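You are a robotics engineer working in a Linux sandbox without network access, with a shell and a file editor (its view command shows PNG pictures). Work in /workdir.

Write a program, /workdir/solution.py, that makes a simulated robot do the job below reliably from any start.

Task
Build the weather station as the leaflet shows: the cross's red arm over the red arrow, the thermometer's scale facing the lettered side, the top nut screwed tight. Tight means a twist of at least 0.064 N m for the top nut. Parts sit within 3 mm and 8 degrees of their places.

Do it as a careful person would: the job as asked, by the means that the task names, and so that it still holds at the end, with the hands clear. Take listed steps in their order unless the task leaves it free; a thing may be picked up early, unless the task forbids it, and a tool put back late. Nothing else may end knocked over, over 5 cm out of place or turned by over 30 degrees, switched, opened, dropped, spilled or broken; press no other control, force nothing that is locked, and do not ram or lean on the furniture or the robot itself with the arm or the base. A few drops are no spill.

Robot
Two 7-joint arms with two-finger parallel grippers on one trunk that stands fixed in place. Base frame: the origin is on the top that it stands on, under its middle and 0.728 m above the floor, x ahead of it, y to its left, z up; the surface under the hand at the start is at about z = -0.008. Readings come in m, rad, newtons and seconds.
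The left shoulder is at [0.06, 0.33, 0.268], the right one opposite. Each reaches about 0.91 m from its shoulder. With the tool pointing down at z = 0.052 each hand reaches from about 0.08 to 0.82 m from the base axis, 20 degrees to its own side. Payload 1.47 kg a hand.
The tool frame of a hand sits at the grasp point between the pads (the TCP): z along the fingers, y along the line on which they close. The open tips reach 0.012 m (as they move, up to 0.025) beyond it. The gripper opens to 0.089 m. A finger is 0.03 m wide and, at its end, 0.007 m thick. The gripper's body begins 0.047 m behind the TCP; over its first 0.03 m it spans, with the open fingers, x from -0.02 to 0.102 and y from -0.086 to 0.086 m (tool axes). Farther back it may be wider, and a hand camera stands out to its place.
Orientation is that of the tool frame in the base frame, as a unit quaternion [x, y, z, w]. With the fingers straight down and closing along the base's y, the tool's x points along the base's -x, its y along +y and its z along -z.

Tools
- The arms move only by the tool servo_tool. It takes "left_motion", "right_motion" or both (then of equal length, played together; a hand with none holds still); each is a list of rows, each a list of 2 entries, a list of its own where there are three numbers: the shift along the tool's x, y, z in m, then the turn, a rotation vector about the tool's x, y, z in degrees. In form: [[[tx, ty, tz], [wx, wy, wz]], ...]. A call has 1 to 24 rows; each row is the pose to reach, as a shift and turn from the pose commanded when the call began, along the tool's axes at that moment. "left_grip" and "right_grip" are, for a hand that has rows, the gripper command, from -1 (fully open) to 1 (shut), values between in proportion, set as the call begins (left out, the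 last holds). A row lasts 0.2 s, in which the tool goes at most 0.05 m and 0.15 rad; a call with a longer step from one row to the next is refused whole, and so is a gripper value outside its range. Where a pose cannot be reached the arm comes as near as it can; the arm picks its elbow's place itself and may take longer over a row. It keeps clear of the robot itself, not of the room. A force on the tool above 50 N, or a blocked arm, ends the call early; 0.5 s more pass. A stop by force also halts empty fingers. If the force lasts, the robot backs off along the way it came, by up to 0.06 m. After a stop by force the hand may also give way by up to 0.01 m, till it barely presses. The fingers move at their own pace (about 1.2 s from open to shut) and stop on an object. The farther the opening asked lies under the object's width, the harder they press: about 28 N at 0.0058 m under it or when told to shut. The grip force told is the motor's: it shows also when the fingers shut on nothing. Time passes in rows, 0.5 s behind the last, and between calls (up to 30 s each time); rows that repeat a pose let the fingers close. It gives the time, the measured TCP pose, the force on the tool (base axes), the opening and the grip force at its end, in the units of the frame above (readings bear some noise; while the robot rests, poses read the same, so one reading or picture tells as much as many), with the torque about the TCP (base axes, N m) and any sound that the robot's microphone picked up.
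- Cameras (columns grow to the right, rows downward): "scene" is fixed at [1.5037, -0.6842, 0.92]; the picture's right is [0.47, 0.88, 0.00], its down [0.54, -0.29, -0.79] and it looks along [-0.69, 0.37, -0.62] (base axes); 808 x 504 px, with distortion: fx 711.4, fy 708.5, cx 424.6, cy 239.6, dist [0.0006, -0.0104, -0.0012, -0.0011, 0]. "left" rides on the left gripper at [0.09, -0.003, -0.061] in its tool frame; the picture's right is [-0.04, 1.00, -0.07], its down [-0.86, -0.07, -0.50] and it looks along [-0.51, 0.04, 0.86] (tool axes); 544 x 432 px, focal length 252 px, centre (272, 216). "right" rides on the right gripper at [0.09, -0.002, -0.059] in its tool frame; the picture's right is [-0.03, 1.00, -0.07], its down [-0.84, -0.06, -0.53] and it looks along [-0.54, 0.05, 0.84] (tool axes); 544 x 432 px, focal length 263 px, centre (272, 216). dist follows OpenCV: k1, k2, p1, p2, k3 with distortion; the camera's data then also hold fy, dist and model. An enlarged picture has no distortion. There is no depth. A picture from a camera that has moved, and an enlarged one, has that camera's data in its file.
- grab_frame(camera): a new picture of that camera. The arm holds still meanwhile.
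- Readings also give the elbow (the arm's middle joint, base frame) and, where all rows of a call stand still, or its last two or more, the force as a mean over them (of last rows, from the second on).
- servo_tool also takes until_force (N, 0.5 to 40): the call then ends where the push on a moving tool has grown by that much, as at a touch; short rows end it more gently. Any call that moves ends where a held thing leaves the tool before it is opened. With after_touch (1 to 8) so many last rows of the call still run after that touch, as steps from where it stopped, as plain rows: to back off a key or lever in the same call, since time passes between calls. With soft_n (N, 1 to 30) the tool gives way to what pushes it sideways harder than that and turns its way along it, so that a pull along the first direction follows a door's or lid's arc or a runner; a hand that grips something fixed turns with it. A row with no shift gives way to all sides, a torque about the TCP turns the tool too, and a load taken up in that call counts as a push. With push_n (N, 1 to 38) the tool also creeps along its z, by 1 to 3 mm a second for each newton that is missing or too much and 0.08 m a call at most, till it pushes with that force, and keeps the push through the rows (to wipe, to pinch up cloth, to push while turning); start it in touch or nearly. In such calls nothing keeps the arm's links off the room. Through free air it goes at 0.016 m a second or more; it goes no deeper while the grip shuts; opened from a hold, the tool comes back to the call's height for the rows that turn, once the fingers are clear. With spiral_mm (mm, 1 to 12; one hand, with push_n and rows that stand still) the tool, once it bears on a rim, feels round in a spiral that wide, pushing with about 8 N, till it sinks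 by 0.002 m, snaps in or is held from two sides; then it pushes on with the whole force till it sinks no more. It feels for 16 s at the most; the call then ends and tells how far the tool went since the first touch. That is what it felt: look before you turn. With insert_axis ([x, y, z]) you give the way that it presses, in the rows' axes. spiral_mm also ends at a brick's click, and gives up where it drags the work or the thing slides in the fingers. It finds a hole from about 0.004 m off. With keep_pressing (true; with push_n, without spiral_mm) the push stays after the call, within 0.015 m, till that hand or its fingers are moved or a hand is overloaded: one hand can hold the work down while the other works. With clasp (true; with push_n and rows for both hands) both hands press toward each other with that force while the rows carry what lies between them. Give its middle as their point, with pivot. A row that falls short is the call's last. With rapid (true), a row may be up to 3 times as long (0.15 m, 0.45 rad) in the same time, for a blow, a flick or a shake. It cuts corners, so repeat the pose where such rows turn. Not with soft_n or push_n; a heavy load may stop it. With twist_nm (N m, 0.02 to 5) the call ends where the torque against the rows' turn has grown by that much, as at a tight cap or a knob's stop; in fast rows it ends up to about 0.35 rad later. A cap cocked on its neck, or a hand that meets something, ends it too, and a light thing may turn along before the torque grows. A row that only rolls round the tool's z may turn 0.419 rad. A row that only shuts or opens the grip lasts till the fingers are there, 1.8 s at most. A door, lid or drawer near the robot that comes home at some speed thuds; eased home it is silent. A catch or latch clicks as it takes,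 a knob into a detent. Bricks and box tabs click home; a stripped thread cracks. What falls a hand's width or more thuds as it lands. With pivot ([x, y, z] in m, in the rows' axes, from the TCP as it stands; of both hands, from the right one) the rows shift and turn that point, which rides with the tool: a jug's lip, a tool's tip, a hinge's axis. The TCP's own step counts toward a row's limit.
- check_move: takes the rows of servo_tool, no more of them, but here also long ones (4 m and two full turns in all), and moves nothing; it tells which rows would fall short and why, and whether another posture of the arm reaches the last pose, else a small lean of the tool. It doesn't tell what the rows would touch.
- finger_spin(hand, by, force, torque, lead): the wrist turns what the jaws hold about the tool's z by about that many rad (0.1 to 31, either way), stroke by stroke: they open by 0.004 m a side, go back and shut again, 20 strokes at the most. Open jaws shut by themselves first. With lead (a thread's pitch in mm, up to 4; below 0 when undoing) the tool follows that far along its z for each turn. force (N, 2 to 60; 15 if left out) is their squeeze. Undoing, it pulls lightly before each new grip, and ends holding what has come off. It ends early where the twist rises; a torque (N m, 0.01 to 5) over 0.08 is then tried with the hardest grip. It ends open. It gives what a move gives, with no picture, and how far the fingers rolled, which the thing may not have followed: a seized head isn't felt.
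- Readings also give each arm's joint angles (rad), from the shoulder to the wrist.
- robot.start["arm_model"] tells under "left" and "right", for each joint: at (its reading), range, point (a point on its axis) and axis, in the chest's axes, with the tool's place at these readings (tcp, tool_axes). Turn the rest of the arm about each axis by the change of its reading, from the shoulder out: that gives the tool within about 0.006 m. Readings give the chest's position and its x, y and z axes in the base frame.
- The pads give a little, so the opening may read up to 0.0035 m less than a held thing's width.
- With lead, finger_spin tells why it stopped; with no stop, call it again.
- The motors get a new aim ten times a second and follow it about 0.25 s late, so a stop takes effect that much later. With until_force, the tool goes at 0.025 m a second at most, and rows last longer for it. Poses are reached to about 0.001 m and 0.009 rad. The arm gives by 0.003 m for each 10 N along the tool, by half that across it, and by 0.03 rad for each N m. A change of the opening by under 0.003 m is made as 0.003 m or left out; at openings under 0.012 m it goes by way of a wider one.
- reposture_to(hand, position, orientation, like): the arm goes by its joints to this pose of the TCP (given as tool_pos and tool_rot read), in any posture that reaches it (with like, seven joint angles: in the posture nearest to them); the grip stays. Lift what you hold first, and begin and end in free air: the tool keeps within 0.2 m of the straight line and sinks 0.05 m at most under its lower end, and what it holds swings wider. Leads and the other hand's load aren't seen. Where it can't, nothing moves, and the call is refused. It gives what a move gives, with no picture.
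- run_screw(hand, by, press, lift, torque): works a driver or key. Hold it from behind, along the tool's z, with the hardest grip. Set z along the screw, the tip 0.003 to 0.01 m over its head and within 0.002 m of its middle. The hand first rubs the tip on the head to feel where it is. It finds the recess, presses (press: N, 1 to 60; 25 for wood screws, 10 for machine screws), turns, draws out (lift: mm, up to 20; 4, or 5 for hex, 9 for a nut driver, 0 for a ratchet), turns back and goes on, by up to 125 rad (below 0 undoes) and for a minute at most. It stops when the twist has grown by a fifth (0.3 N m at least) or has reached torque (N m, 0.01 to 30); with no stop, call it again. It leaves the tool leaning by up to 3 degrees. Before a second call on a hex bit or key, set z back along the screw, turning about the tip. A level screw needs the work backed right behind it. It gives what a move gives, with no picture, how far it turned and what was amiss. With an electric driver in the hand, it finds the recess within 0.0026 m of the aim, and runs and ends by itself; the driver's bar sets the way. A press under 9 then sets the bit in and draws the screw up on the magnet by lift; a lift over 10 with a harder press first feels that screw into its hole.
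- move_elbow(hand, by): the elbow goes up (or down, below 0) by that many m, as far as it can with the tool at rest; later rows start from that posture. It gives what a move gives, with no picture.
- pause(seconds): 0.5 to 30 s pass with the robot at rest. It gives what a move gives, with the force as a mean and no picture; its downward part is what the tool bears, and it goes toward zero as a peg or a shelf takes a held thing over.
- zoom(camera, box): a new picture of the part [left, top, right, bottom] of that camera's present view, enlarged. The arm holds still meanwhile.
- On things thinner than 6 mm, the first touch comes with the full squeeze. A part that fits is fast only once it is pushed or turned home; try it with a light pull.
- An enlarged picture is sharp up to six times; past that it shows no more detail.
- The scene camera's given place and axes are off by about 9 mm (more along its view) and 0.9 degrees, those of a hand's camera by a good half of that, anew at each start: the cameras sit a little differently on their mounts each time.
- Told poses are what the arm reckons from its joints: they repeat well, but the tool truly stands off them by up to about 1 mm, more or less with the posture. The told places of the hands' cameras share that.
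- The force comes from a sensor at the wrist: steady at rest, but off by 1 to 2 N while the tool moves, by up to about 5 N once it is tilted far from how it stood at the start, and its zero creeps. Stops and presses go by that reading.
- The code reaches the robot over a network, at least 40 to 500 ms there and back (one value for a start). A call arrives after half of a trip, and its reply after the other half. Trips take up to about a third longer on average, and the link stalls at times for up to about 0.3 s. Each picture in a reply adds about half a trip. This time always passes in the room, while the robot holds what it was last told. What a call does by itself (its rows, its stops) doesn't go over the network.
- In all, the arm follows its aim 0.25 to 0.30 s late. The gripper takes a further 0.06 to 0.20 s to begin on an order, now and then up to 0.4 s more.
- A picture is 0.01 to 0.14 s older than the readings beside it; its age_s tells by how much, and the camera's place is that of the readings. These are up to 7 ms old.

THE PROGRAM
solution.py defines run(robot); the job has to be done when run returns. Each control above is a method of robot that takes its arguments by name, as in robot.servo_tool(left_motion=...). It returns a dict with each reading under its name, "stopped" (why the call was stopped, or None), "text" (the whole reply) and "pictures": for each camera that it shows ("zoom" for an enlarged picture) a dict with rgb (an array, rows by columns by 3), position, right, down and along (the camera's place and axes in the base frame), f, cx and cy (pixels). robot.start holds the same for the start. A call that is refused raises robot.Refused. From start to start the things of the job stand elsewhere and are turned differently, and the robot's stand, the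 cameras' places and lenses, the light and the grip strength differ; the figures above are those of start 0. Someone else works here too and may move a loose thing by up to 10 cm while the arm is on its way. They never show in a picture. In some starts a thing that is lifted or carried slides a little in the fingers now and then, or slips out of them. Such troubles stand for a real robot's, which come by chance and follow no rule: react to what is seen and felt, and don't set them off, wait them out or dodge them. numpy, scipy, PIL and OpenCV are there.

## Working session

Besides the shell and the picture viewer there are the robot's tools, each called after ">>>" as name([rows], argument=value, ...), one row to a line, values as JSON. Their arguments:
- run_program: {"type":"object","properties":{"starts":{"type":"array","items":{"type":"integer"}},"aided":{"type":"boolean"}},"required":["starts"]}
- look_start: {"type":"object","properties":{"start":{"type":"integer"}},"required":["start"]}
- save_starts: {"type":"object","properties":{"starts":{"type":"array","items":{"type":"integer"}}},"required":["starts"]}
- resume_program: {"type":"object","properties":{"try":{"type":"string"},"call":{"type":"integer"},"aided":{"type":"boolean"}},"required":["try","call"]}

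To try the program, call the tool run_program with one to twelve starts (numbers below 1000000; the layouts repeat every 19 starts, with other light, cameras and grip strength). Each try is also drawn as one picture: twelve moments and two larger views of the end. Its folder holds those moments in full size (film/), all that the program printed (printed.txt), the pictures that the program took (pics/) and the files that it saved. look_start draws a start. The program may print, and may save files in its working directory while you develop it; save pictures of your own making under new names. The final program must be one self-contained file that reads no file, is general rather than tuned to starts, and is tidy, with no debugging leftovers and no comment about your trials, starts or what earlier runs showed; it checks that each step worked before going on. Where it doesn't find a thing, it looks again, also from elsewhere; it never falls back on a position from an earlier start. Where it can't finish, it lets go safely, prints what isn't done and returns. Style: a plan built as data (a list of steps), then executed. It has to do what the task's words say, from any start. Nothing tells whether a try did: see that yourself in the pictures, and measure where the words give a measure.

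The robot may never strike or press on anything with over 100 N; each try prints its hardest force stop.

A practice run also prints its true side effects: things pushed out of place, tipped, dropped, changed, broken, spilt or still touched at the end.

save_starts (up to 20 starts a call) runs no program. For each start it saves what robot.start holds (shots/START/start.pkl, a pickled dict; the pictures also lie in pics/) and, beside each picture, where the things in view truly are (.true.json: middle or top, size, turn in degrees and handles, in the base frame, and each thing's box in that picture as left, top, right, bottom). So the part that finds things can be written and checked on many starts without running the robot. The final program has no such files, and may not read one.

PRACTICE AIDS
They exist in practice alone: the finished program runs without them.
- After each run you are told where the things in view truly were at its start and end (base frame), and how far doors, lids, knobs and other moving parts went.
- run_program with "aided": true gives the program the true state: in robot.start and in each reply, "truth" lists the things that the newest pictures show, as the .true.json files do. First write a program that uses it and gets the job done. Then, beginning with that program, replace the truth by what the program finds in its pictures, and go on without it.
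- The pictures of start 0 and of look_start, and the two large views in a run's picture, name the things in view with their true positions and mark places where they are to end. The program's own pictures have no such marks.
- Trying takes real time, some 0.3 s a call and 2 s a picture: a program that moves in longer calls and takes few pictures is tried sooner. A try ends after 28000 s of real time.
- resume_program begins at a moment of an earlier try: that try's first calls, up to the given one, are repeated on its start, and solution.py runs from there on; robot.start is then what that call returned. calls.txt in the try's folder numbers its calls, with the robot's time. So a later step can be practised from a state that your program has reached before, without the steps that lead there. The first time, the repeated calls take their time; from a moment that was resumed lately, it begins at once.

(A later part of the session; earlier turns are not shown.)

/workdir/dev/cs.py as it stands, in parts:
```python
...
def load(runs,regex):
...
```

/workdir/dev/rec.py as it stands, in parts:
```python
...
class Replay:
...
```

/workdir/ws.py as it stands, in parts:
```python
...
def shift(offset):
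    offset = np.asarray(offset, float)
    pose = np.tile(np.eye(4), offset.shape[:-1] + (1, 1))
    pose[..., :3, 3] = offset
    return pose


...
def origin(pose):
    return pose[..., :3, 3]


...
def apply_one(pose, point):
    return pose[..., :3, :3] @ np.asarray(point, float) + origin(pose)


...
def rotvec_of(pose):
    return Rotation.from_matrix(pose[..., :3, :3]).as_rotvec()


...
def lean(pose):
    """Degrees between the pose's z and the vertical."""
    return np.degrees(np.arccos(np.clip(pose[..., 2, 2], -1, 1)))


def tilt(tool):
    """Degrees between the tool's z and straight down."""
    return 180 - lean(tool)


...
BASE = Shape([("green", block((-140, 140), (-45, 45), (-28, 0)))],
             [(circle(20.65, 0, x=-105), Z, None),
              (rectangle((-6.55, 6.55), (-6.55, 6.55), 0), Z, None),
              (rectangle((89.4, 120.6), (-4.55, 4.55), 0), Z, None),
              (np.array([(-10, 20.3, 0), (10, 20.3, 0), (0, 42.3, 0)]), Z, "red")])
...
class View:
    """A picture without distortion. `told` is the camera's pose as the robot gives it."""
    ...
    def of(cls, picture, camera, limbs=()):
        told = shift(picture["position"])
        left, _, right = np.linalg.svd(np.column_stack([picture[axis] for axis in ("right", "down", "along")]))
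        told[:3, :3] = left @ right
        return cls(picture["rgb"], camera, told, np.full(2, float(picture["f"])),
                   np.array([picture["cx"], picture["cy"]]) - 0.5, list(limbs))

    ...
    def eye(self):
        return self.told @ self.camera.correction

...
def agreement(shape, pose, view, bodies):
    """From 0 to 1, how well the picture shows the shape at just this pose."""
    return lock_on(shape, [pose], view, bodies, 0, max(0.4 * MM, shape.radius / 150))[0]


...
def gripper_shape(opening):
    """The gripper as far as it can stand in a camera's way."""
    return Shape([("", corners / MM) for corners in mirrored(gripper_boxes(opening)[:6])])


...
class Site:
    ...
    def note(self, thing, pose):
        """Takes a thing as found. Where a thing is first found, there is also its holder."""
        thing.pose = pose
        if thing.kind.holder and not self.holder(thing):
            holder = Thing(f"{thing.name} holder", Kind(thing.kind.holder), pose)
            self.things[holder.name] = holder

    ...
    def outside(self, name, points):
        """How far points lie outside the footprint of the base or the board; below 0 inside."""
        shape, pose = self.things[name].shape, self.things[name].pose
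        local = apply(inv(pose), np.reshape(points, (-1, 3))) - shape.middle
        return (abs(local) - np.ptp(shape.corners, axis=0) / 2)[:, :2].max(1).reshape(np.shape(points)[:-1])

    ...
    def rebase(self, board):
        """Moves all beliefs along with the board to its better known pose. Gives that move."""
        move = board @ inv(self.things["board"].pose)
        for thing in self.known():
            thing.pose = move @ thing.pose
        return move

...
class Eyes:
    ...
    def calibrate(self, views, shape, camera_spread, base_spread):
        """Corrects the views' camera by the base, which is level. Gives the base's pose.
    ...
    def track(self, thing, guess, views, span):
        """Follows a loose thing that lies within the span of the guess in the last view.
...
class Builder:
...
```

```bash
cd /workdir/runs/033_start420 && ls . pics | head -30 | tr '\n' ' '; echo; sed -n 60,100p calls.txt | cut -c1-330
```

```text
.: calls.txt film film.png pics printed.txt solution.py  pics: 000_left.json 000_left.png 000_right.json 000_right.png 000_scene.json 000_scene.png 006_zoom.json 006_zoom.png 007_zoom.json 007_zoom.png 008_zoom.json 008_zoom.png 009_zoom.json 009_zoom.png 011_zoom.json 011_zoom.png 012_zoom.json 012_zoom.png 013_zoom.json 013_zoom.png 014_zoom.json 
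60 160.6 s servo_tool
61 164.1 s servo_tool
62 164.2 s zoom
63 167.0 s servo_tool
64 167.1 s zoom
65 171.4 s servo_tool
66 175.2 s servo_tool
67 175.4 s zoom
68 184.7 s servo_tool
69 185.8 s reposture_to
70 185.9 s zoom
71 186.2 s zoom
72 186.4 s zoom
73 186.6 s zoom
74 186.9 s zoom
75 187.1 s zoom
76 187.4 s zoom
77 187.6 s zoom
78 187.9 s zoom
79 193.4 s servo_tool
80 193.6 s zoom
81 195.2 s reposture_to
82 196.5 s reposture_to
83 197.8 s reposture_to
84 201.7 s servo_tool
85 205.6 s servo_tool
86 205.7 s zoom
87 211.1 s servo_tool
88 215.5 s servo_tool
89 220.0 s servo_tool
90 220.2 s zoom
91 227.5 s reposture_to
92 228.7 s reposture_to
93 230.4 s reposture_to
94 233.5 s servo_tool
95 233.6 s zoom
96 233.9 s zoom
97 234.1 s zoom
98 234.3 s zoom
99 238.1 s servo_tool
100 238.3 s zoom
```

View /workdir/runs/033_start420/film.png

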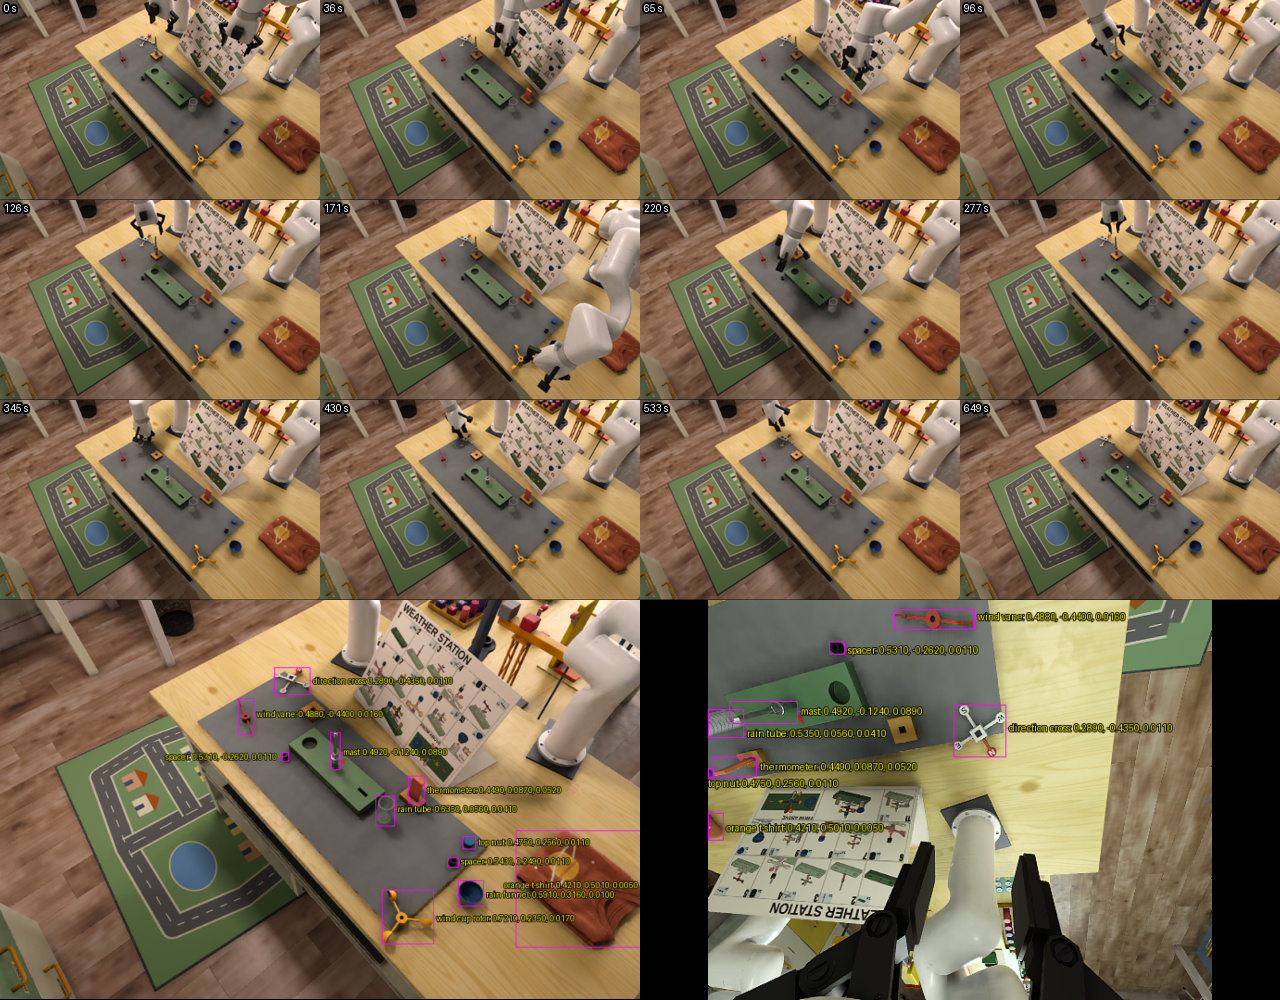

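```bash
cd /workdir && cp dev/wrapper.py solution.py && cat solution.py
```

```text
import sys; sys.path.insert(0,'/workdir/dev')
import rec
def run(robot): rec.run(robot)
```

>>> run_program(starts=[420], aided=true)

```text
start 420: the program ran to its end; ended at 1098 s after 420 calls; force stops 0; side effects: none; picture: runs/034_start420/film.png
truly, at the start (base frame, m): mast middle [0.358, -0.298, 0.083], turned 160.0 degrees; direction cross middle [0.289, -0.435, 0.011], turned 100.0 degrees; spacer middle [0.531, -0.262, 0.011], turned -31.0 degrees; wind vane middle [0.488, -0.44, 0.016], turned 58.0 degrees; spacer middle [0.543, 0.249, 0.011], turned 99.0 degrees; wind cup rotor middle [0.721, 0.235, 0.017], turned 117.0 degrees; rain tube middle [0.535, 0.056, 0.041], turned 53.0 degrees; rain funnel middle [0.591, 0.316, 0.01], turned 122.0 degrees; thermometer middle [0.449, 0.087, 0.052], turned -103.0 degrees; top nut middle [0.475, 0.256, 0.011], turned -8.0 degrees; weather station base middle [0.492, -0.124, 0.017], turned 77.0 degrees; grey work board middle [0.511, -0.128, 0.009], turned 77.0 degrees; leaflet middle [0.207, -0.025, 0.127], turned 68.0 degrees
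truly, at the end (base frame, m): mast middle [0.492, -0.124, 0.089], turned -107.0 degrees; direction cross middle [0.492, -0.124, 0.081], turned 75.0 degrees; spacer middle [0.492, -0.123, 0.129], turned -25.0 degrees; wind vane middle [0.492, -0.123, 0.118], turned 103.0 degrees; spacer middle [0.492, -0.124, 0.097], turned 68.0 degrees; wind cup rotor middle [0.496, -0.11, 0.151], turned 73.0 degrees; rain tube middle [0.468, -0.226, 0.051], turned -3.0 degrees; rain funnel middle [0.469, -0.226, 0.094], turned 4.0 degrees; thermometer middle [0.516, -0.021, 0.058], turned 76.0 degrees; top nut middle [0.492, -0.124, 0.163], turned -48.0 degrees; orange t-shirt middle [0.421, 0.501, 0.005], its own corners (two of the hem, then the upper outer ends) [[0.419, 0.614, 0.008], [0.492, 0.595, 0.002], [0.492, 0.515, 0.004], [0.366, 0.544, 0.005]], the middle of its top edge [0.442, 0.61, 0.004], 28% lying open
10 placed; 2 troubles; The weather station is built.
```

```bash
cd /workdir && sed -n 1,90p runs/034_start420/out.txt | cut -c1-190; sed -n 130,175p runs/033_start420/calls.txt | tr '\n' ';'
```

```text
[  13 t12 c1] search base scene ['0.98 (495.9 -123.0 28.2) l0']
[  13 t12 c1] calib scene (-0.3 2.1 2.0) (0.7 0.1 -0.2) [92. 84. 78.] (491.7 -124.3 42.0) 
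[  13 t12 c2] search leaflet scene ['0.96 (200.9 -31.1 3.7) l1', '0.68 (973.3 -127.6 3.5) l0', '0.64 (753.8 -734.6 3.6) l0']
[  13 t12 c3] search thermometer scene ['0.94 (445.9 85.7 18.0) l0', '0.66 (367.5 -298.0 18.0) l0', '0.39 (318.1 -152.5 9.0) l0']
[  13 t12 c4] search mast scene ['0.93 (358.7 -300.5 18.0) l0']
[  13 t12 c4] search funnel scene ['0.99 (587.7 316.8 4.9) l0']
[  13 t12 c6] search rotor scene ['0.97 (725.0 224.0 14.2) l0', '0.54 (694.4 267.3 5.2) l0']
[  13 t12 c7] search vane scene ['0.95 (491.0 -440.8 14.0) l0']
[  13 t12 c8] search cross scene ['0.92 (289.5 -439.4 14.0) l0']
[  13 t12 c9] search nut scene ['0.96 (470.6 255.6 14.0) l0']
[  13 t12 c9] search lower spacer scene ['0.96 (539.2 249.7 14.0) l0']
[  13 t12 c10] search upper spacer scene ['0.80 (814.9 235.6 14.0) l90', '0.69 (466.8 -213.6 42.0) l0']
[  13 t12 c14] search tube scene ['0.86 (533.8 55.2 14.0) l0', '0.37 (253.6 -441.6 34.0) l90']
[  20 t45 c15] swivel left [ 1.316 -0.682] [0.84  0.031] (0.0 -0.5 0.2)
[  24 t54 c15] calib left (5.0 -5.8 2.1) (0.1 0.7 -0.3) [101.  94.  87.] (491.1 -123.3 32.2) ERR(-0.9 0.7 1.2) yaw-0 tilt0/0
[  33 t80 c22] identify tube 0.85 (534.1 55.9 41.6) (0.8 -0.4 0.4) l0 ERR(-0.1 -0.5 1.1) yaw-0 tilt0/0
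[  33 t80 c24] search upper spacer scene ['0.82 (686.7 -318.2 4.2) l90', '0.80 (815.4 233.6 4.2) l90', '0.68 (465.8 -213.4 32.1) l0']
[  35 t94 c24] swivel left [ 0.504 -0.545] [ 0.469 -0.531] (0.1 -0.3 -0.1)
[  39 t103 c24] swivel right [ 0.351 -0.283] [ 0.648 -0.569] (0.2 -0.3 -0.1)
[  45 t116 c25] calib right (-0.7 -4.9 -17.9) (0.2 -0.7 0.3) [97. 93. 88.] (491.7 -123.6 31.0) ERR(-0.3 0.4 -0.0) yaw-1 tilt0/0
[  50 t130 c26] swivel right [ 0.894 -0.63 ] [ 1.377 -1.136] (0.0 -0.3 -0.1)
[  56 t149 c32] identify upper spacer 0.28 (693.1 -322.4 3.0) (27.7 -8.1 11.3) l83 ERR(189.9 -68.5 3.3) yaw-0 tilt83/0
[  59 t164 c32] swivel right [ 1.005 -0.651] [ 0.463 -0.525] (-0.1 -0.1 0.2)
[  67 t182 c38] identify upper spacer 0.11 (823.2 231.7 4.2) (26.7 -37.1 0.4) l43 ERR(306.9 -54.4 -6.4) yaw-0 tilt43/0
[  69 t194 c38] swivel left [ 0.632 -0.586] [ 0.471 -0.531] (0.2 -0.2 0.2)
[  71 t197 c38] swivel right [ 0.463 -0.524] [-0.496  0.007] (-0.1 0.4 -0.1)
[  79 t212 c38] swivel right [-0.822  0.614] [ 0.819 -0.843] (0.4 -0.1 0.0)
[  84 t226 c44] identify upper spacer 0.58 (465.5 -213.4 39.0) (-11.9 -12.5 1.9) l72 ERR(-77.4 36.1 29.8) yaw0 tilt72/0
[  87 t242 c44] swivel right [ 0.962 -0.644] [ 0.469 -0.529] (0.2 0.4 -0.4)
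[  96 t242 c46] search upper spacer scene ['0.81 (834.9 226.2 3.0) l90', '0.70 (479.2 -228.8 31.0) l0']
[  97 t247 c46] swivel right [ 0.469 -0.529] [ 0.642 -0.588] (-0.1 -0.1 0.0)
[ 106 t268 c52] identify upper spacer 0.57 (479.2 -228.8 39.0) (-23.7 0.6 0.0) l11 ERR(-75.5 33.8 28.0) yaw0 tilt11/0
[ 108 t277 c53] swivel right [ 1.346 -0.583] [0.702 0.002] (0.1 -0.1 -0.6)
[ 113 t282 c54] search upper spacer right ['0.87 (530.2 -262.1 3.0) l0', '0.59 (470.5 -229.2 31.0) l0', '0.58 (545.5 -101.2 12.0) l90']
[ 120 t296 c59] identify upper spacer 0.95 (530.2 -262.1 11.0) (0.6 0.1 0.3) l0 ERR(-0.3 0.0 0.3) yaw-0 tilt0/0
[ 120 t296 c59] === step mast
[ 120 t296 c60] plan mast ('right', 0, [6.07, 0.3, 0.14, -139.87, 0.19, 0.29], 0.026, 't0 c3')
[ 123 t307 c60] swivel right [ 0.892 -0.356] [ 1.422 -0.846] (0.1 0.2 0.1)
[ 127 t320 c60] track mast holder 0.97 (2.0 0.9 0.1) (0.1 -0.4 0.3) 
[ 128 t320 c60] track mast 0.84 (2.0 0.7 0.0) (-0.4 -0.1 -5.3) ERR(0.5 1.0 -1.0) yaw1 tilt0/0
[ 130 t324 c61] track mast 0.82 (-0.0 0.0 0.3) (0.0 0.0 -0.1) ERR(0.5 1.0 -0.7) yaw1 tilt0/0
[ 136 t336 c61] base 0.99 (0.0 0.0 0.0) (0.0 0.0 -0.0) ERR(-0.3 0.4 -0.0) yaw-1 tilt0/0
[ 138 t336 c61] load mast 0.83 (0.6 0.6 -0.2) (-0.1 0.3 4.2) ERR(-0.7 0.1 -0.4) yaw-3 tilt0/0 w 0.008 28.5
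[ 140 t340 c62] socket base (-0.1 -0.1 0.4) (0.0 0.0 0.3) ERR(-0.4 0.3 0.4) yaw-0 tilt0/0
      touches (0.1 -0.5 -17.9)
[ 145 t353 c62] letgo mast l0 t0 ERR(-0.4 -0.2 -0.5) yaw-2 tilt0/0
[ 147 t354 c62] seated mast 0.88 (-0.0 0.1 -0.0) (-0.2 -0.2 0.6) ERR(-0.7 0.5 -0.6) yaw-2 tilt0/0
The mast is in its place.
[ 147 t354 c62] === step cross
[ 147 t354 c63] plan cross ('right', 0, [-26.5, 0.25, 0.04, 126.52, 16.05, 11.98], 0.044, 't20 c9')
Trouble: there is no clear way for the right arm
[ 149 t359 c63] === step cross
[ 149 t359 c64] plan cross ('right', 0, [-26.5, 0.25, 0.04, 126.52, 16.05, 11.98], 0.044, 't20 c9')
[ 151 t363 c65] swivel right [ 0.616 -0.176] [ 0.616 -0.176] (0.0 0.0 0.0)
[ 154 t370 c65] track cross 0.96 (4.0 0.2 0.1) (0.0 -0.1 -0.3) ERR(0.1 -0.7 0.0) yaw-0 tilt0/0
[ 156 t373 c66] track cross 0.96 (-0.1 0.0 0.1) (-0.0 -0.1 0.0) ERR(0.0 -0.7 0.2) yaw-0 tilt0/0
[ 161 t383 c66] swivel right [ 0.316 -1.016] [ 0.464 -1.19 ] (-0.3 0.0 0.0)
[ 163 t387 c67] base 1.01 (0.0 0.0 0.0) (0.0 0.0 -0.0) ERR(-0.3 0.4 -0.0) yaw-1 tilt0/0
[ 165 t387 c68] load cross 0.83 (-0.4 0.4 -0.2) (-0.0 -0.1 -0.0) ERR(-0.0 -1.0 -0.9) yaw0 tilt0/0 w 0.026 27.8
[ 167 t391 c68] socket mast (0.5 0.2 0.4) (0.3 0.3 0.3) ERR(0.1 0.3 -0.2) yaw-1 tilt0/0
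[ 177 t426 c68] letgo cross l0 t20 ERR(0.5 0.2 12.1) yaw-1 tilt0/0
[ 179 t429 c68] seated cross 0.95 (-0.0 -0.6 -0.0) (0.0 -0.0 0.2) ERR(0.1 -0.2 0.8) yaw0 tilt0/0
The cross is in its place.
[ 179 t429 c68] === step lower spacer
[ 179 t429 c69] plan lower spacer ('left', 0, [-9.43, 0.49, 0.03, -111.38, 0.02, 0.03], 0.036, 't0 c2')
[ 180 t432 c70] swivel right [ 0.988 -0.651] [ 1.164 -0.819] (0.3 -0.2 0.2)
[ 183 t440 c70] swivel right [ 0.323 -0.469] [ 0.447 -0.524] (-0.1 -0.2 0.0)
[ 185 t443 c70] swivel left [ 0.466 -0.529] [ 0.019 -0.307] (-0.3 -0.3 -0.4)
[ 188 t450 c70] track funnel 0.94 (2.7 -0.2 -0.2) (-0.3 0.3 -0.0) ERR(0.8 1.2 0.4) yaw-0 tilt0/0
[ 189 t450 c70] track nut 0.98 (3.0 -0.6 0.3) (-0.0 -0.0 2.4) ERR(-0.3 0.1 1.4) yaw0 tilt0/0
[ 190 t450 c70] track lower spacer 0.95 (2.7 -0.7 0.2) (-0.0 -0.0 -0.0) ERR(-0.1 0.7 1.3) yaw-0 tilt0/0
[ 192 t454 c70] track lower spacer 0.95 (-0.1 -0.2 0.4) (0.0 0.0 -0.0) ERR(-0.2 0.5 1.7) yaw-0 tilt0/0
[ 198 t466 c71] base 1.00 (0.0 0.0 0.0) (0.0 -0.0 0.0) ERR(-0.9 0.7 1.2) yaw-0 tilt0/0
[ 200 t466 c71] load lower spacer 0.95 (0.3 -0.1 -0.1) (-0.0 0.2 -0.0) ERR(0.1 0.3 1.7) yaw-0 tilt0/0 w 0.018 19.7
[ 202 t470 c72] socket mast (0.4 -0.5 0.5) (0.0 0.5 2.0) ERR(-0.2 0.3 1.1) yaw2 tilt0/0
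      touches (-0.3 0.8 -74.2)
[ 209 t492 c72] letgo lower spacer l0 t0 ERR(0.5 -0.1 1.9) yaw-0 tilt0/0
[ 211 t495 c72] seated lower spacer 0.94 (-0.0 -0.4 -0.0) (0.2 -0.1 -0.0) ERR(-0.3 -0.1 2.1) yaw0 tilt0/0
The lower spacer is in its place.
[ 211 t495 c72] === step vane
[ 211 t495 c72] plan vane ('right', 0, [-14.37, 0.44, 0.04, 88.91, -0.02, 0.02], 0.042, 't0 c4')
[ 214 t506 c72] swivel left [ 0.222 -0.414] [ 0.45  -0.522] (0.1 0.2 -0.1)
[ 218 t511 c73] swivel right [ 0.445 -0.522] [-0.93   0.269] (0.3 -0.2 -0.2)
[ 221 t519 c73] track vane 0.93 (1.6 -0.9 -0.0) (0.0 -0.0 -0.4) ERR(0.3 -0.6 -0.0) yaw1 tilt0/0
[ 223 t522 c73] track vane 0.00 (-3.6 7.1 -0.0) (-0.0 0.0 -12.9) ERR(34.8 -41.7 -0.0) yaw-24 tilt0/0
Trouble: the vane was not where it had been
[ 224 t526 c73] === step vane
[ 228 t535 c74] swivel right [-0.726  0.054] [-0.86   0.199] (-0.1 0.0 -0.1)
[ 235 t549 c75] swivel right [-0.668  0.552] [ 0.457 -0.559] (-0.1 0.0 0.4)
[ 238 t556 c95] identify vane 0.92 (488.3 -440.6 16.0) (-38.7 48.8 0.5) l0 ERR(-0.4 0.1 0.5) yaw-0 tilt0/0
130 298.5 s servo_tool;131 300.2 s servo_tool;132 305.1 s servo_tool;133 307.9 s servo_tool;134 309.2 s servo_tool;135 311.1 s servo_tool;136 311.2 s zoom;137 314.0 s servo_tool;138 315.6 s reposture_to;139 320.5 s servo_tool;140 320.7 s zoom;141 324.3 s servo_tool;142 324.5 s zoom;143 326.6 s servo_tool;144 328.4 s servo_tool;145 331.9 s servo_tool;146 333.6 s servo_tool;147 337.7 s servo_tool;148 337.9 s zoom;149 341.3 s servo_tool;150 341.4 s zoom;151 343.6 s servo_tool;152 345.4 s servo_tool;153 348.8 s servo_tool;154 350.7 s servo_tool;155 355.3 s servo_tool;156 355.4 s zoom;157 359.1 s servo_tool;158 359.3 s zoom;159 361.4 s servo_tool;160 363.0 s servo_tool;161 366.5 s servo_tool;162 368.3 s servo_tool;163 372.6 s servo_tool;164 372.8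 s zoom;165 376.2 s servo_tool;166 376.4 s zoom;167 378.4 s servo_tool;168 380.1 s servo_tool;169 383.4 s servo_tool;170 385.9 s servo_tool;171 390.5 s servo_tool;172 390.7 s zoom;173 394.1 s servo_tool;174 394.3 s zoom;175 396.4 s servo_tool;
```

```bash
cd /workdir && cat > solution.py <<'E'
def run(robot):
    s=robot.start
    print(s.get('stopped'))
    for k in s:
        if k.startswith('right'): print(k,s[k])
    r=robot.pause(seconds=1)
    print(r['right_ft_force'],r['right_ft_torque'])
    print(s.get('arm_model',{}).get('right',{}).get('range'))
E
```

```text
(no output)
```

>>> resume_program(try="033_start420", call=143)

```text
start 420: the program ran to its end; ended at 328 s after 1 calls; force stops 0; side effects: none; picture: runs/035_start420/film.png
truly, at the start (base frame, m): mast middle [0.358, -0.298, 0.083], turned 160.0 degrees; direction cross middle [0.289, -0.435, 0.011], turned 100.0 degrees; spacer middle [0.531, -0.262, 0.011], turned -31.0 degrees; wind vane middle [0.488, -0.44, 0.016], turned 58.0 degrees; spacer middle [0.543, 0.249, 0.011], turned 99.0 degrees; wind cup rotor middle [0.721, 0.235, 0.017], turned 117.0 degrees; rain tube middle [0.535, 0.056, 0.041], turned 53.0 degrees; rain funnel middle [0.591, 0.316, 0.01], turned 122.0 degrees; thermometer middle [0.449, 0.087, 0.052], turned -103.0 degrees; top nut middle [0.475, 0.256, 0.011], turned -8.0 degrees; weather station base middle [0.492, -0.124, 0.017], turned 77.0 degrees; grey work board middle [0.511, -0.128, 0.009], turned 77.0 degrees; leaflet middle [0.207, -0.025, 0.127], turned 68.0 degrees
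truly, at the end (base frame, m): mast middle [0.492, -0.124, 0.089], turned -101.0 degrees; direction cross middle [0.289, -0.435, 0.011], turned 100.0 degrees; spacer middle [0.531, -0.262, 0.011], turned -31.0 degrees; wind vane middle [0.488, -0.44, 0.016], turned 58.0 degrees; spacer middle [0.543, 0.249, 0.011], turned 99.0 degrees; wind cup rotor middle [0.721, 0.235, 0.017], turned 117.0 degrees; rain tube middle [0.535, 0.056, 0.041], turned 53.0 degrees; rain funnel middle [0.591, 0.316, 0.01], turned 122.0 degrees; thermometer middle [0.449, 0.087, 0.052], turned -103.0 degrees; top nut middle [0.475, 0.256, 0.011], turned -8.0 degrees; weather station base middle [0.492, -0.124, 0.017], turned 77.0 degrees; grey work board middle [0.511, -0.128, 0.009], turned 77.0 degrees; leaflet middle [0.207, -0.025, 0.127], turned 68.0 degrees; orange t-shirt middle [0.421, 0.501, 0.005], its own corners (two of the hem, then the upper outer ends) [[0.419, 0.614, 0.008], [0.492, 0.595, 0.002], [0.492, 0.515, 0.004], [0.366, 0.544, 0.005]], the middle of its top edge [0.442, 0.61, 0.004], 28% lying open
None
right_tool_pos [0.2921, -0.4423, 0.045]
right_tool_rot [0.759, -0.626, -0.135, -0.113]
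right_ft_force [0.4, 0.4, 0.1]
right_ft_torque [-0.05, 0.06, 0.03]
right_grip_width 0.0436
right_gripper_force 0.1
right_joint angles [0.677, -0.588, -1.447, 2.765, -0.489, 0.82, 1.119]
right_elbow [-0.0301, -0.4691, 0.515]
right joints allow a turn about the tool's z of [2.443, -4.712]
[0.4, 0.2, 0.1] [-0.03, 0.06, 0.03]
[[-3.05433, 3.05433], [-2.02458, 2.05949], [-3.05433, 3.05433], [-0.05236, 3.15905], [-3.05433, 3.05433], [-1.65806, 3.10669], [-3.05433, 3.05433]]
```

>>> resume_program(try="033_start420", call=144)

```text
start 420: the program ran to its end; ended at 330 s after 1 calls; force stops 0; side effects: wx cross is still touched; picture: runs/036_start420/film.png
truly, at the start (base frame, m): mast middle [0.358, -0.298, 0.083], turned 160.0 degrees; direction cross middle [0.289, -0.435, 0.011], turned 100.0 degrees; spacer middle [0.531, -0.262, 0.011], turned -31.0 degrees; wind vane middle [0.488, -0.44, 0.016], turned 58.0 degrees; spacer middle [0.543, 0.249, 0.011], turned 99.0 degrees; wind cup rotor middle [0.721, 0.235, 0.017], turned 117.0 degrees; rain tube middle [0.535, 0.056, 0.041], turned 53.0 degrees; rain funnel middle [0.591, 0.316, 0.01], turned 122.0 degrees; thermometer middle [0.449, 0.087, 0.052], turned -103.0 degrees; top nut middle [0.475, 0.256, 0.011], turned -8.0 degrees; weather station base middle [0.492, -0.124, 0.017], turned 77.0 degrees; grey work board middle [0.511, -0.128, 0.009], turned 77.0 degrees; leaflet middle [0.207, -0.025, 0.127], turned 68.0 degrees
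truly, at the end (base frame, m): mast middle [0.492, -0.124, 0.089], turned -101.0 degrees; direction cross middle [0.289, -0.435, 0.011], turned 100.0 degrees; spacer middle [0.531, -0.262, 0.011], turned -31.0 degrees; wind vane middle [0.488, -0.44, 0.016], turned 58.0 degrees; spacer middle [0.543, 0.249, 0.011], turned 99.0 degrees; wind cup rotor middle [0.721, 0.235, 0.017], turned 117.0 degrees; rain tube middle [0.535, 0.056, 0.041], turned 53.0 degrees; rain funnel middle [0.591, 0.316, 0.01], turned 122.0 degrees; thermometer middle [0.449, 0.087, 0.052], turned -103.0 degrees; top nut middle [0.475, 0.256, 0.011], turned -8.0 degrees; weather station base middle [0.492, -0.124, 0.017], turned 77.0 degrees; grey work board middle [0.511, -0.128, 0.009], turned 77.0 degrees; leaflet middle [0.207, -0.025, 0.127], turned 68.0 degrees; orange t-shirt middle [0.421, 0.501, 0.005], its own corners (two of the hem, then the upper outer ends) [[0.419, 0.614, 0.008], [0.492, 0.595, 0.002], [0.492, 0.515, 0.004], [0.366, 0.544, 0.005]], the middle of its top edge [0.442, 0.61, 0.004], 28% lying open
stopped in row 5 (right hand): the force on the tool changed by as much as was asked; the commanded pose now lies on the row's line, as far along as the tool got
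right_tool_pos [0.2917, -0.4389, 0.0343]
right_tool_rot [0.76, -0.626, -0.134, -0.113]
right_ft_force [0.3, 0.0, 1.4]
right_ft_torque [0.0, 0.02, 0.02]
right_grip_width 0.0436
right_gripper_force 0.4
right_joint angles [0.73, -0.562, -1.506, 2.777, -0.489, 0.77, 1.112]
right_elbow [-0.0191, -0.4711, 0.518]
right joints allow a turn about the tool's z of [2.443, -4.712]
[0.4, 0.3, 0.8] [-0.02, 0.04, 0.03]
[[-3.05433, 3.05433], [-2.02458, 2.05949], [-3.05433, 3.05433], [-0.05236, 3.15905], [-3.05433, 3.05433], [-1.65806, 3.10669], [-3.05433, 3.05433]]
```

```bash
cd /workdir && python - <<'E'
import json,glob,numpy as np
for f in sorted(glob.glob('runs/033_start420/pics/*.json'))[:75]:
    j=json.load(open(f)); 
    if j['position'][2]<.7: print(f[-13:-5],np.round(j['position'],3),round(j['f']), end=' | ')
print(j)
E
```

```text
000_left [0.28  0.111 0.394] 264 | 00_right [ 0.322 -0.22   0.358] 255 | 019_zoom [ 0.292 -0.072  0.232] 407 | 022_zoom [ 0.423 -0.225  0.295] 379 | 028_zoom [ 0.511 -0.147  0.32 ] 429 | 030_zoom [0.6   0.044 0.238] 416 | 036_zoom [0.335 0.106 0.232] 814 | 039_zoom [0.525 0.028 0.319] 814 | 043_zoom [0.609 0.252 0.226] 814 | 049_zoom [ 0.432 -0.312  0.23 ] 402 | 051_zoom [ 0.53  -0.094  0.308] 430 | 054_zoom [ 0.51  -0.004  0.285] 365 | 056_zoom [0.437 0.009 0.273] 441 | 066_zoom [ 0.322 -0.35   0.232] 1489 | 070_zoom [ 0.49  -0.197  0.31 ] 1476 | 072_zoom [ 0.278 -0.128  0.22 ] 1476 | 081_zoom [0.662 0.096 0.19 ] 1408 | 083_zoom [0.749 0.198 0.273] 1408 | 087_zoom [0.768 0.426 0.194] 1408 | 101_zoom [ 0.572 -0.325  0.312] 1530 | 109_zoom [ 0.709 -0.594  0.196] 1524 | 114_zoom [ 0.508 -0.139  0.213] 1530 | 120_zoom [ 0.514 -0.104  0.282] 503 | 121_zoom [ 0.514 -0.103  0.282] 503 | 122_zoom [ 0.514 -0.103  0.282] 503 | 123_zoom [ 0.514 -0.104  0.282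] 503 | 125_zoom [ 0.59  -0.071  0.202] 1469 | 130_zoom [ 0.504 -0.221  0.279] 1476 | 134_zoom [ 0.343 -0.172  0.191] 1469 | 144_zoom [ 0.304 -0.366  0.266] 1075 | 145_zoom [ 0.304 -0.366  0.266] 693 | 147_zoom [ 0.295 -0.352  0.223] 651 | 154_zoom [ 0.542 -0.198  0.239] 352 | 155_zoom [ 0.542 -0.198  0.239] 1250 | 156_zoom [ 0.542 -0.198  0.239] 424 | 158_zoom [ 0.569 -0.168  0.239] 1284 | 166_zoom [ 0.554 -0.182  0.239] 553 | 170_zoom [ 0.317 -0.573  0.126] 605 | 172_zoom [ 0.312 -0.546  0.084] 598 | 179_zoom [ 0.398 -0.409  0.148] 556 | 181_zoom [ 0.387 -0.414  0.104] 603 | 188_zoom [ 0.279 -0.408  0.185] 499 | 190_zoom [ 0.279 -0.393  0.143] 508 | 197_zoom [ 0.396 -0.412  0.149] 562 | 199_zoom [ 0.387 -0.414  0.104] 603 | 206_zoom [ 0.279 -0.408  0.186] 501 | 208_zoom [ 0.279 -0.393  0.143] 508 | 215_zoom [ 0.37  -0.417  0.166] 529 | 217_zoom [ 0.37  -0.417  0.12 ] 564 | 223_zoom [ 0.281 -0.407  0.186] 498 | 226_zoom [ 0.278 -0.393  0.143] 506 | 232_zoom [ 0.371 -0.418  0.166] 529 | 234_zoom [ 0.372 -0.417  0.12 ] 568 | 241_zoom [ 0.281 -0.407  0.185] 496 | 243_zoom [ 0.279 -0.393  0.143] 508 | 250_zoom [ 0.371 -0.417  0.166] 532 | {'position': [0.3707, -0.4168, 0.166], 'right': [0.2412, -0.9636, -0.1155], 'down': [-0.8102, -0.2654, 0.5227], 'along': [-0.5343, -0.0325, -0.8447], 'f': 531.5, 'cx': 216.8, 'cy': 258.7, 'age_s': 0.073}
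```

```bash
cd /workdir && cat > dev/cal420.py <<'E'
import cs,rec,json,types,pickle; from ws import *; import ws
D='/workdir/runs/033_start420/pics/'
def pic(n):
    j=json.load(open(D+n+'.json')); j['rgb']=cv2.imread(D+n+'.png')[...,::-1].copy(); return j
st=pickle.load(open('/workdir/runs/034_start420/state_0120.pkl','rb'))
R=rec.Replay('/workdir/runs/034_start420'); b=Builder(R); arm=b.arms[1]
for n,d in st['things'].items():
    if n not in b.things: b.site.note(b.things[n[:-7]],d['pose'])
    b.things[n].pose=d['pose']
def view(n,op=.0888):
    v=View.of(pic(n+'_zoom'),arm.camera); v.limbs=[(gripper_shape(round(op,3)),v.told@inv(arm.mount))]; return v
views=[view(n) for n in('049','051','054','056')]
base=b.eyes.calibrate(views,BASE,(0.005,0.5),(0.02,2))
print(origin(arm.camera.correction)*1e3,np.degrees(rotvec_of(arm.camera.correction)),origin(base)*1e3,[agreement(BASE,base,v,[]) for v in views])
b.site.rebase(base@inv(b.site.base)@b.things['board'].pose)
c=b.things['cross']; print(origin(c.pose),b.site.outside('board',origin(c.pose)),b.site.outside('board',np.array([.289,-.435,0])))
for pair in (('170','172'),('179','181'),('188','190')):
    V=[]
    for n,sp in zip(pair,(.02,.004)):
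        V.append(view(n,.044)); s,c.pose=b.eyes.track(c,c.pose,V,sp); print(n,s,origin(c.pose)*1e3,lean(c.pose))
E
dev/py cal420.py
```

```text
[ -0.55118283  -5.16020865 -17.52652196] [ 0.17544868 -0.71898481  0.31643542] [ 491.7517669  -123.53122058   30.60911495] [0.9714869224768472, 0.9862321131829994, 0.9838023129099317, 0.9843485240325495]
[ 0.28480141 -0.43562352  0.00259778] -0.012601052502958066 -0.016533662614222844
170 0.9393476568691329 [ 288.09685602 -433.74361699    2.81787645] 0.1049474644691658
172 0.8689063701962148 [ 288.21785716 -434.08847482    3.16427151] 0.12535882414024496
179 0.9178144703159594 [ 287.95050235 -435.65608541    2.64252841] 0.022772045143241576
181 0.9027864824418922 [ 288.03593722 -435.7028586     2.94190261] 0.03794343727214358
188 0.9628197593772875 [ 289.05187217 -435.24901289    2.64780705] 0.03865317659259549
190 0.9508819926857803 [ 289.16327493 -435.32799043    2.87805327] 0.12026648795325436
```

```bash
cd /workdir && cat >> dev/cal420.py <<'E'
for pair in (('170','172'),('179','181'),('188','190'),('197','199'),('206','208'),('215','217'),('223','226')):
    for n,d in zip(pair,(.1009,.0559)):
        t=view(n).told@inv(arm.mount); print(n,(apply_one(t,(0,0,d))*1e3).round(1),t[:3,0].round(2),tilt(t).round(1))
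E
dev/py cal420.py | tail -14; python - <<'E'
import cv2,numpy as np
D='/workdir/runs/033_start420/pics/'
im=[cv2.resize(cv2.imread(D+n+'_zoom.png'),(408,324)) for n in('170','172','190')]
cv2.imwrite('/workdir/dev/v.png',np.hstack(im))
E
```

```text
170 [ 290.6 -441.2    8.8] [ 0.18 -0.92 -0.34] 20.1
172 [ 289.1 -429.6    9.7] [ 0.18 -0.92 -0.35] 20.3
179 [ 288.6 -429.8    8.6] [ 0.97  0.19 -0.17] 10.1
181 [ 285.1 -434.1    9.3] [ 0.97  0.19 -0.18] 10.1
188 [ 284.7 -433.8    8.8] [-0.18  0.92  0.35] 20.2
190 [ 286.9 -433.8    8.5] [-0.17  0.92  0.35] 20.3
197 [ 287.3 -433.5    9.8] [ 0.97  0.18 -0.17] 9.9
199 [ 285.2 -434.4    9.1] [ 0.97  0.19 -0.17] 9.9
206 [ 284.  -434.4    9.9] [-0.18  0.92  0.34] 20.1
208 [ 286.6 -434.2    9. ] [-0.17  0.92  0.34] 20.2
215 [ 286.3 -433.6    9.3] [0.98 0.19 0.  ] 0.2
217 [ 286.3 -433.8    8.7] [0.98 0.19 0.  ] 0.2
223 [ 286.8 -433.8    9.4] [-0.18  0.92  0.34] 19.9
226 [ 286.3 -434.9    8.8] [-0.18  0.92  0.34] 19.9
```

View /workdir/dev/v.png

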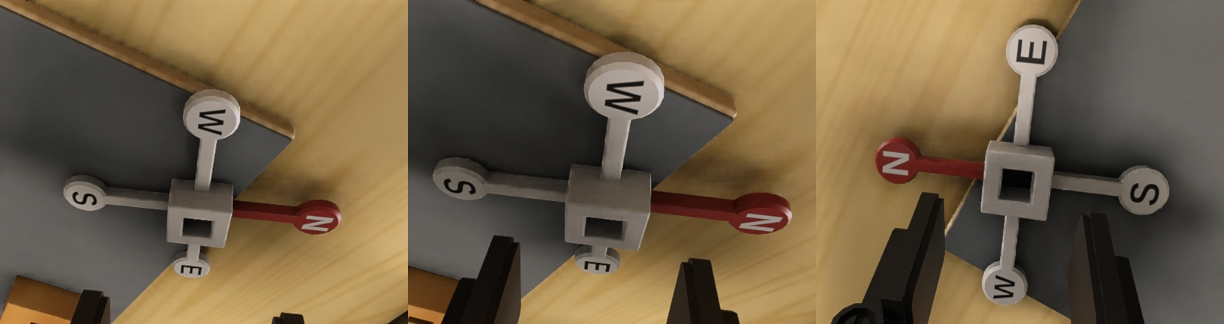

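```bash
cd /workdir && cat >> dev/cal420.py <<'E'
print('mast')
for n,d in (('145',.0798),('147',.0368)):
    t=view(n).told@inv(arm.mount); print(n,(apply_one(t,(0,0,d))*1e3).round(1))
for n in('154','158','166'):
    t=view(n).told@inv(arm.mount); print(n,(apply_one(t,(0,0,.1298+.03))*1e3).round(1))
# the calibration from other first beliefs
for dz in (-.01,-.005,0,.005,.01):
  for dx in (-.005,.005):
    arm.camera.correction=np.eye(4); arm.camera.grey=None; keep=b.things['board'].pose
    b.site.rebase(shift((dx,0,dz))@keep)
    views=[view(n) for n in('049','051','054','056')]
    base=b.eyes.calibrate(views,BASE,(0.005,0.5),(0.02,2))
    print(dx,dz,(origin(arm.camera.correction)*1e3).round(1),np.degrees(rotvec_of(arm.camera.correction)).round(1),(origin(base)*1e3).round(1),np.round([agreement(BASE,base,v,[]) for v in views],2))
    b.site.rebase(keep)
E
dev/py cal420.py | sed -n '/^mast/,$p'; grep -h "calib \(left\|right\)" runs/03[0-2]*/out.txt runs/025*/out.txt runs/020*/out.txt| awk '{print $5,$6,$7,$8,$9,$10,$11,$12,$13,$14,$15,$16,$17,$18,$19,$20,$21,$22}' | sed 's/\[.*\]//' | cut -c1-110 | awk 'NR%2'
```

```text
mast
145 [ 360.4 -302.1  130.5]
147 [ 360.4 -297.8  130.4]
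154 [ 479.7 -139.9   23.7]
158 [ 505.2 -110.8   23.8]
166 [ 491.  -122.9   23.8]
-0.005 -0.01 [ -0.6  -5.2 -17.5] [ 0.2 -0.7  0.3] [ 491.8 -123.5   30.6] [0.97 0.99 0.98 0.98]
0.005 -0.01 [ -0.6  -5.2 -17.5] [ 0.2 -0.7  0.3] [ 491.8 -123.5   30.6] [0.97 0.99 0.98 0.98]
-0.005 -0.005 [ -0.5  -5.2 -17.5] [ 0.2 -0.7  0.3] [ 491.8 -123.5   30.6] [0.97 0.99 0.98 0.98]
0.005 -0.005 [ -0.6  -5.2 -17.5] [ 0.2 -0.7  0.3] [ 491.8 -123.5   30.6] [0.97 0.99 0.98 0.98]
-0.005 0 [ -0.6  -5.2 -17.5] [ 0.2 -0.7  0.3] [ 491.8 -123.5   30.6] [0.97 0.99 0.98 0.98]
0.005 0 [ -0.5  -5.2 -17.5] [ 0.2 -0.7  0.3] [ 491.8 -123.5   30.6] [0.97 0.99 0.98 0.98]
-0.005 0.005 [-5.6 -9.3 -7.5] [ 0.1  0.4 -0.7] [ 492.  -126.3   20.9] [0.63 0.98 0.98 0.94]
0.005 0.005 [-5.6 -9.3 -7.5] [ 0.1  0.4 -0.8] [ 492.  -126.3   20.9] [0.63 0.98 0.98 0.95]
-0.005 0.01 [-3.6 -7.1 -3.1] [ 0.6 -0.1 -0.5] [ 492.3 -125.2   18.5] [0.64 0.98 0.89 0.73]
0.005 0.01 [-6.5 -9.5 -6.3] [ 0.1  0.6 -1.2] [ 492.2 -125.8   20.8] [0.65 0.98 0.97 0.91]
calib left (0.8 -1.6 -10.1) (-0.1 0.5 0.2)  (511.0 -11.0 34.9) ERR(0.0 0.0 -0.1) yaw0
calib left (0.1 1.9 4.5) (0.4 0.0 0.2)  (488.0 11.2 27.0) ERR(-0.0 -0.8 -1.0) yaw0
calib left (0.7 -1.3 -10.2) (-0.0 0.6 0.2)  (511.0 -11.0 35.0) ERR(0.0 0.0 0.0) yaw0
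calib left (0.2 1.8 4.8) (0.4 0.0 0.2)  (488.0 11.3 26.8) ERR(0.0 -0.7 -1.2) yaw0
calib left (-1.6 1.0 0.5) (-0.0 0.1 0.2)  (498.1 9.7 35.4) ERR(-0.9 0.7 -0.6) yaw1
calib right (1.3 0.2 -5.4) (0.0 -0.2 0.4)  (489.6 28.4 27.6) ERR(-0.4 -0.6 -0.4) yaw-0
calib left (-8.3 0.8 -0.1) (-0.2 0.5 0.1)  (510.5 -10.6 34.2) ERR(-0.5 0.4 -0.8) yaw0
calib left (-2.3 2.2 3.3) (0.3 0.4 0.4)  (435.1 -19.4 30.6) ERR(0.1 0.6 -0.4)
calib left (-1.8 1.4 2.6) (0.3 -0.4 -0.5)  (482.1 -25.6 34.7) ERR(0.1 -0.6 -0.3)
calib left (-3.4 -0.4 4.3) (0.4 -0.2 0.4)  (498.4 9.5 35.2) ERR(-0.6 0.5 -0.8) yaw0
calib right (0.6 0.3 11.6) (0.2 0.2 -0.6)  (574.2 -316.7 27.5) ERR(0.2 0.3 -0.5) yaw-0
calib left (-4.1 -1.5 1.2) (-0.3 0.1 -0.2)  (434.7 -21.0 32.3) ERR(-0.3 -1.0 1.3) yaw-0
calib left (2.2 0.0 -1.5) (-0.1 -0.0 0.6)  (573.5 -317.9 27.0) ERR(-0.5 -0.9 -1.0)
calib left (-0.4 0.2 0.8) (0.4 -0.2 0.3)  (489.6 28.6 27.3) ERR(-0.4 -0.4
calib left (-9.5 -3.6 1.3) (-0.2 -0.1 -0.1)  (516.2 -36.7 29.5) ERR(0.2 -0.7 0.5) yaw-0
calib left (-0.5 11.0 6.5) (0.0 -0.4 -0.6)  (511.3 -111.3 28.9) ERR(-0.7 -0.3 -0.1)
calib left (-2.0 1.0 -3.5) (0.9 -0.1 -0.7)  (433.8 -20.1 33.2) ERR(-1.2 -0.1 2.2) yaw1
calib right (1.8 4.3 -0.8) (0.2 0.2 -0.0)  (508.2 -348.9 27.5) ERR(0.2 0.1 0.5)
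calib right (0.8 -2.5 5.8) (-0.2 0.0 -0.4)  (487.7 12.8 28.0) ERR(-0.3 0.8 0.0) yaw0
calib right (-1.1 4.9 -2.6) (0.2 -0.3 -0.1)  (482.3 -25.0 34.5) ERR(0.3 1.0 -0.5) yaw-0
calib right (-0.7 0.3 -5.8) (0.4 -0.3 -0.0)  (498.3 9.3 35.6) ERR(-0.7 0.3 -0.4)
calib right (-2.9 -7.9 3.4) (-0.5 0.1 -0.1)  (525.1 -2.9 36.0) ERR(0.1 1.1 0.0)
calib right (0.9 -0.0 -5.0) (-0.0 -0.1 0.3)  (489.6 28.3 27.1) ERR(-0.4 -0.7 -0.9) yaw-0
calib right (-1.0 0.5 5.1) (-0.1 -0.5 0.4)  (511.1 -11.4 34.8) ERR(0.1 -0.4 -0.2) yaw-0
calib right (-3.5 -3.3 -5.5) (0.0 -0.2 0.3)  (481.2 5.8 32.6) ERR(0.2 0.8 -0.4) yaw-0
calib left (-3.5 4.0 1.3) (-0.6 -0.1 0.1)  (515.9 -36.0 29.4) ERR(-0.1 0.0 0.4) yaw-0
calib left (0.4 -0.3 -12.6) (0.2 -0.1 0.1)  (491.3 -123.6 31.3) ERR(-0.7 0.4 0.3) yaw-0
calib left (-4.0 6.3 9.0) (0.6 -0.1 0.4)  (493.4 -22.3 33.5) ERR(-0.6 -0.3 -1.5)
calib left (-4.9 -1.8 1.2) (-0.3 0.3 -0.2)  (434.7 -21.0 32.1) ERR(-0.3 -1.0 1.1) yaw-0
```

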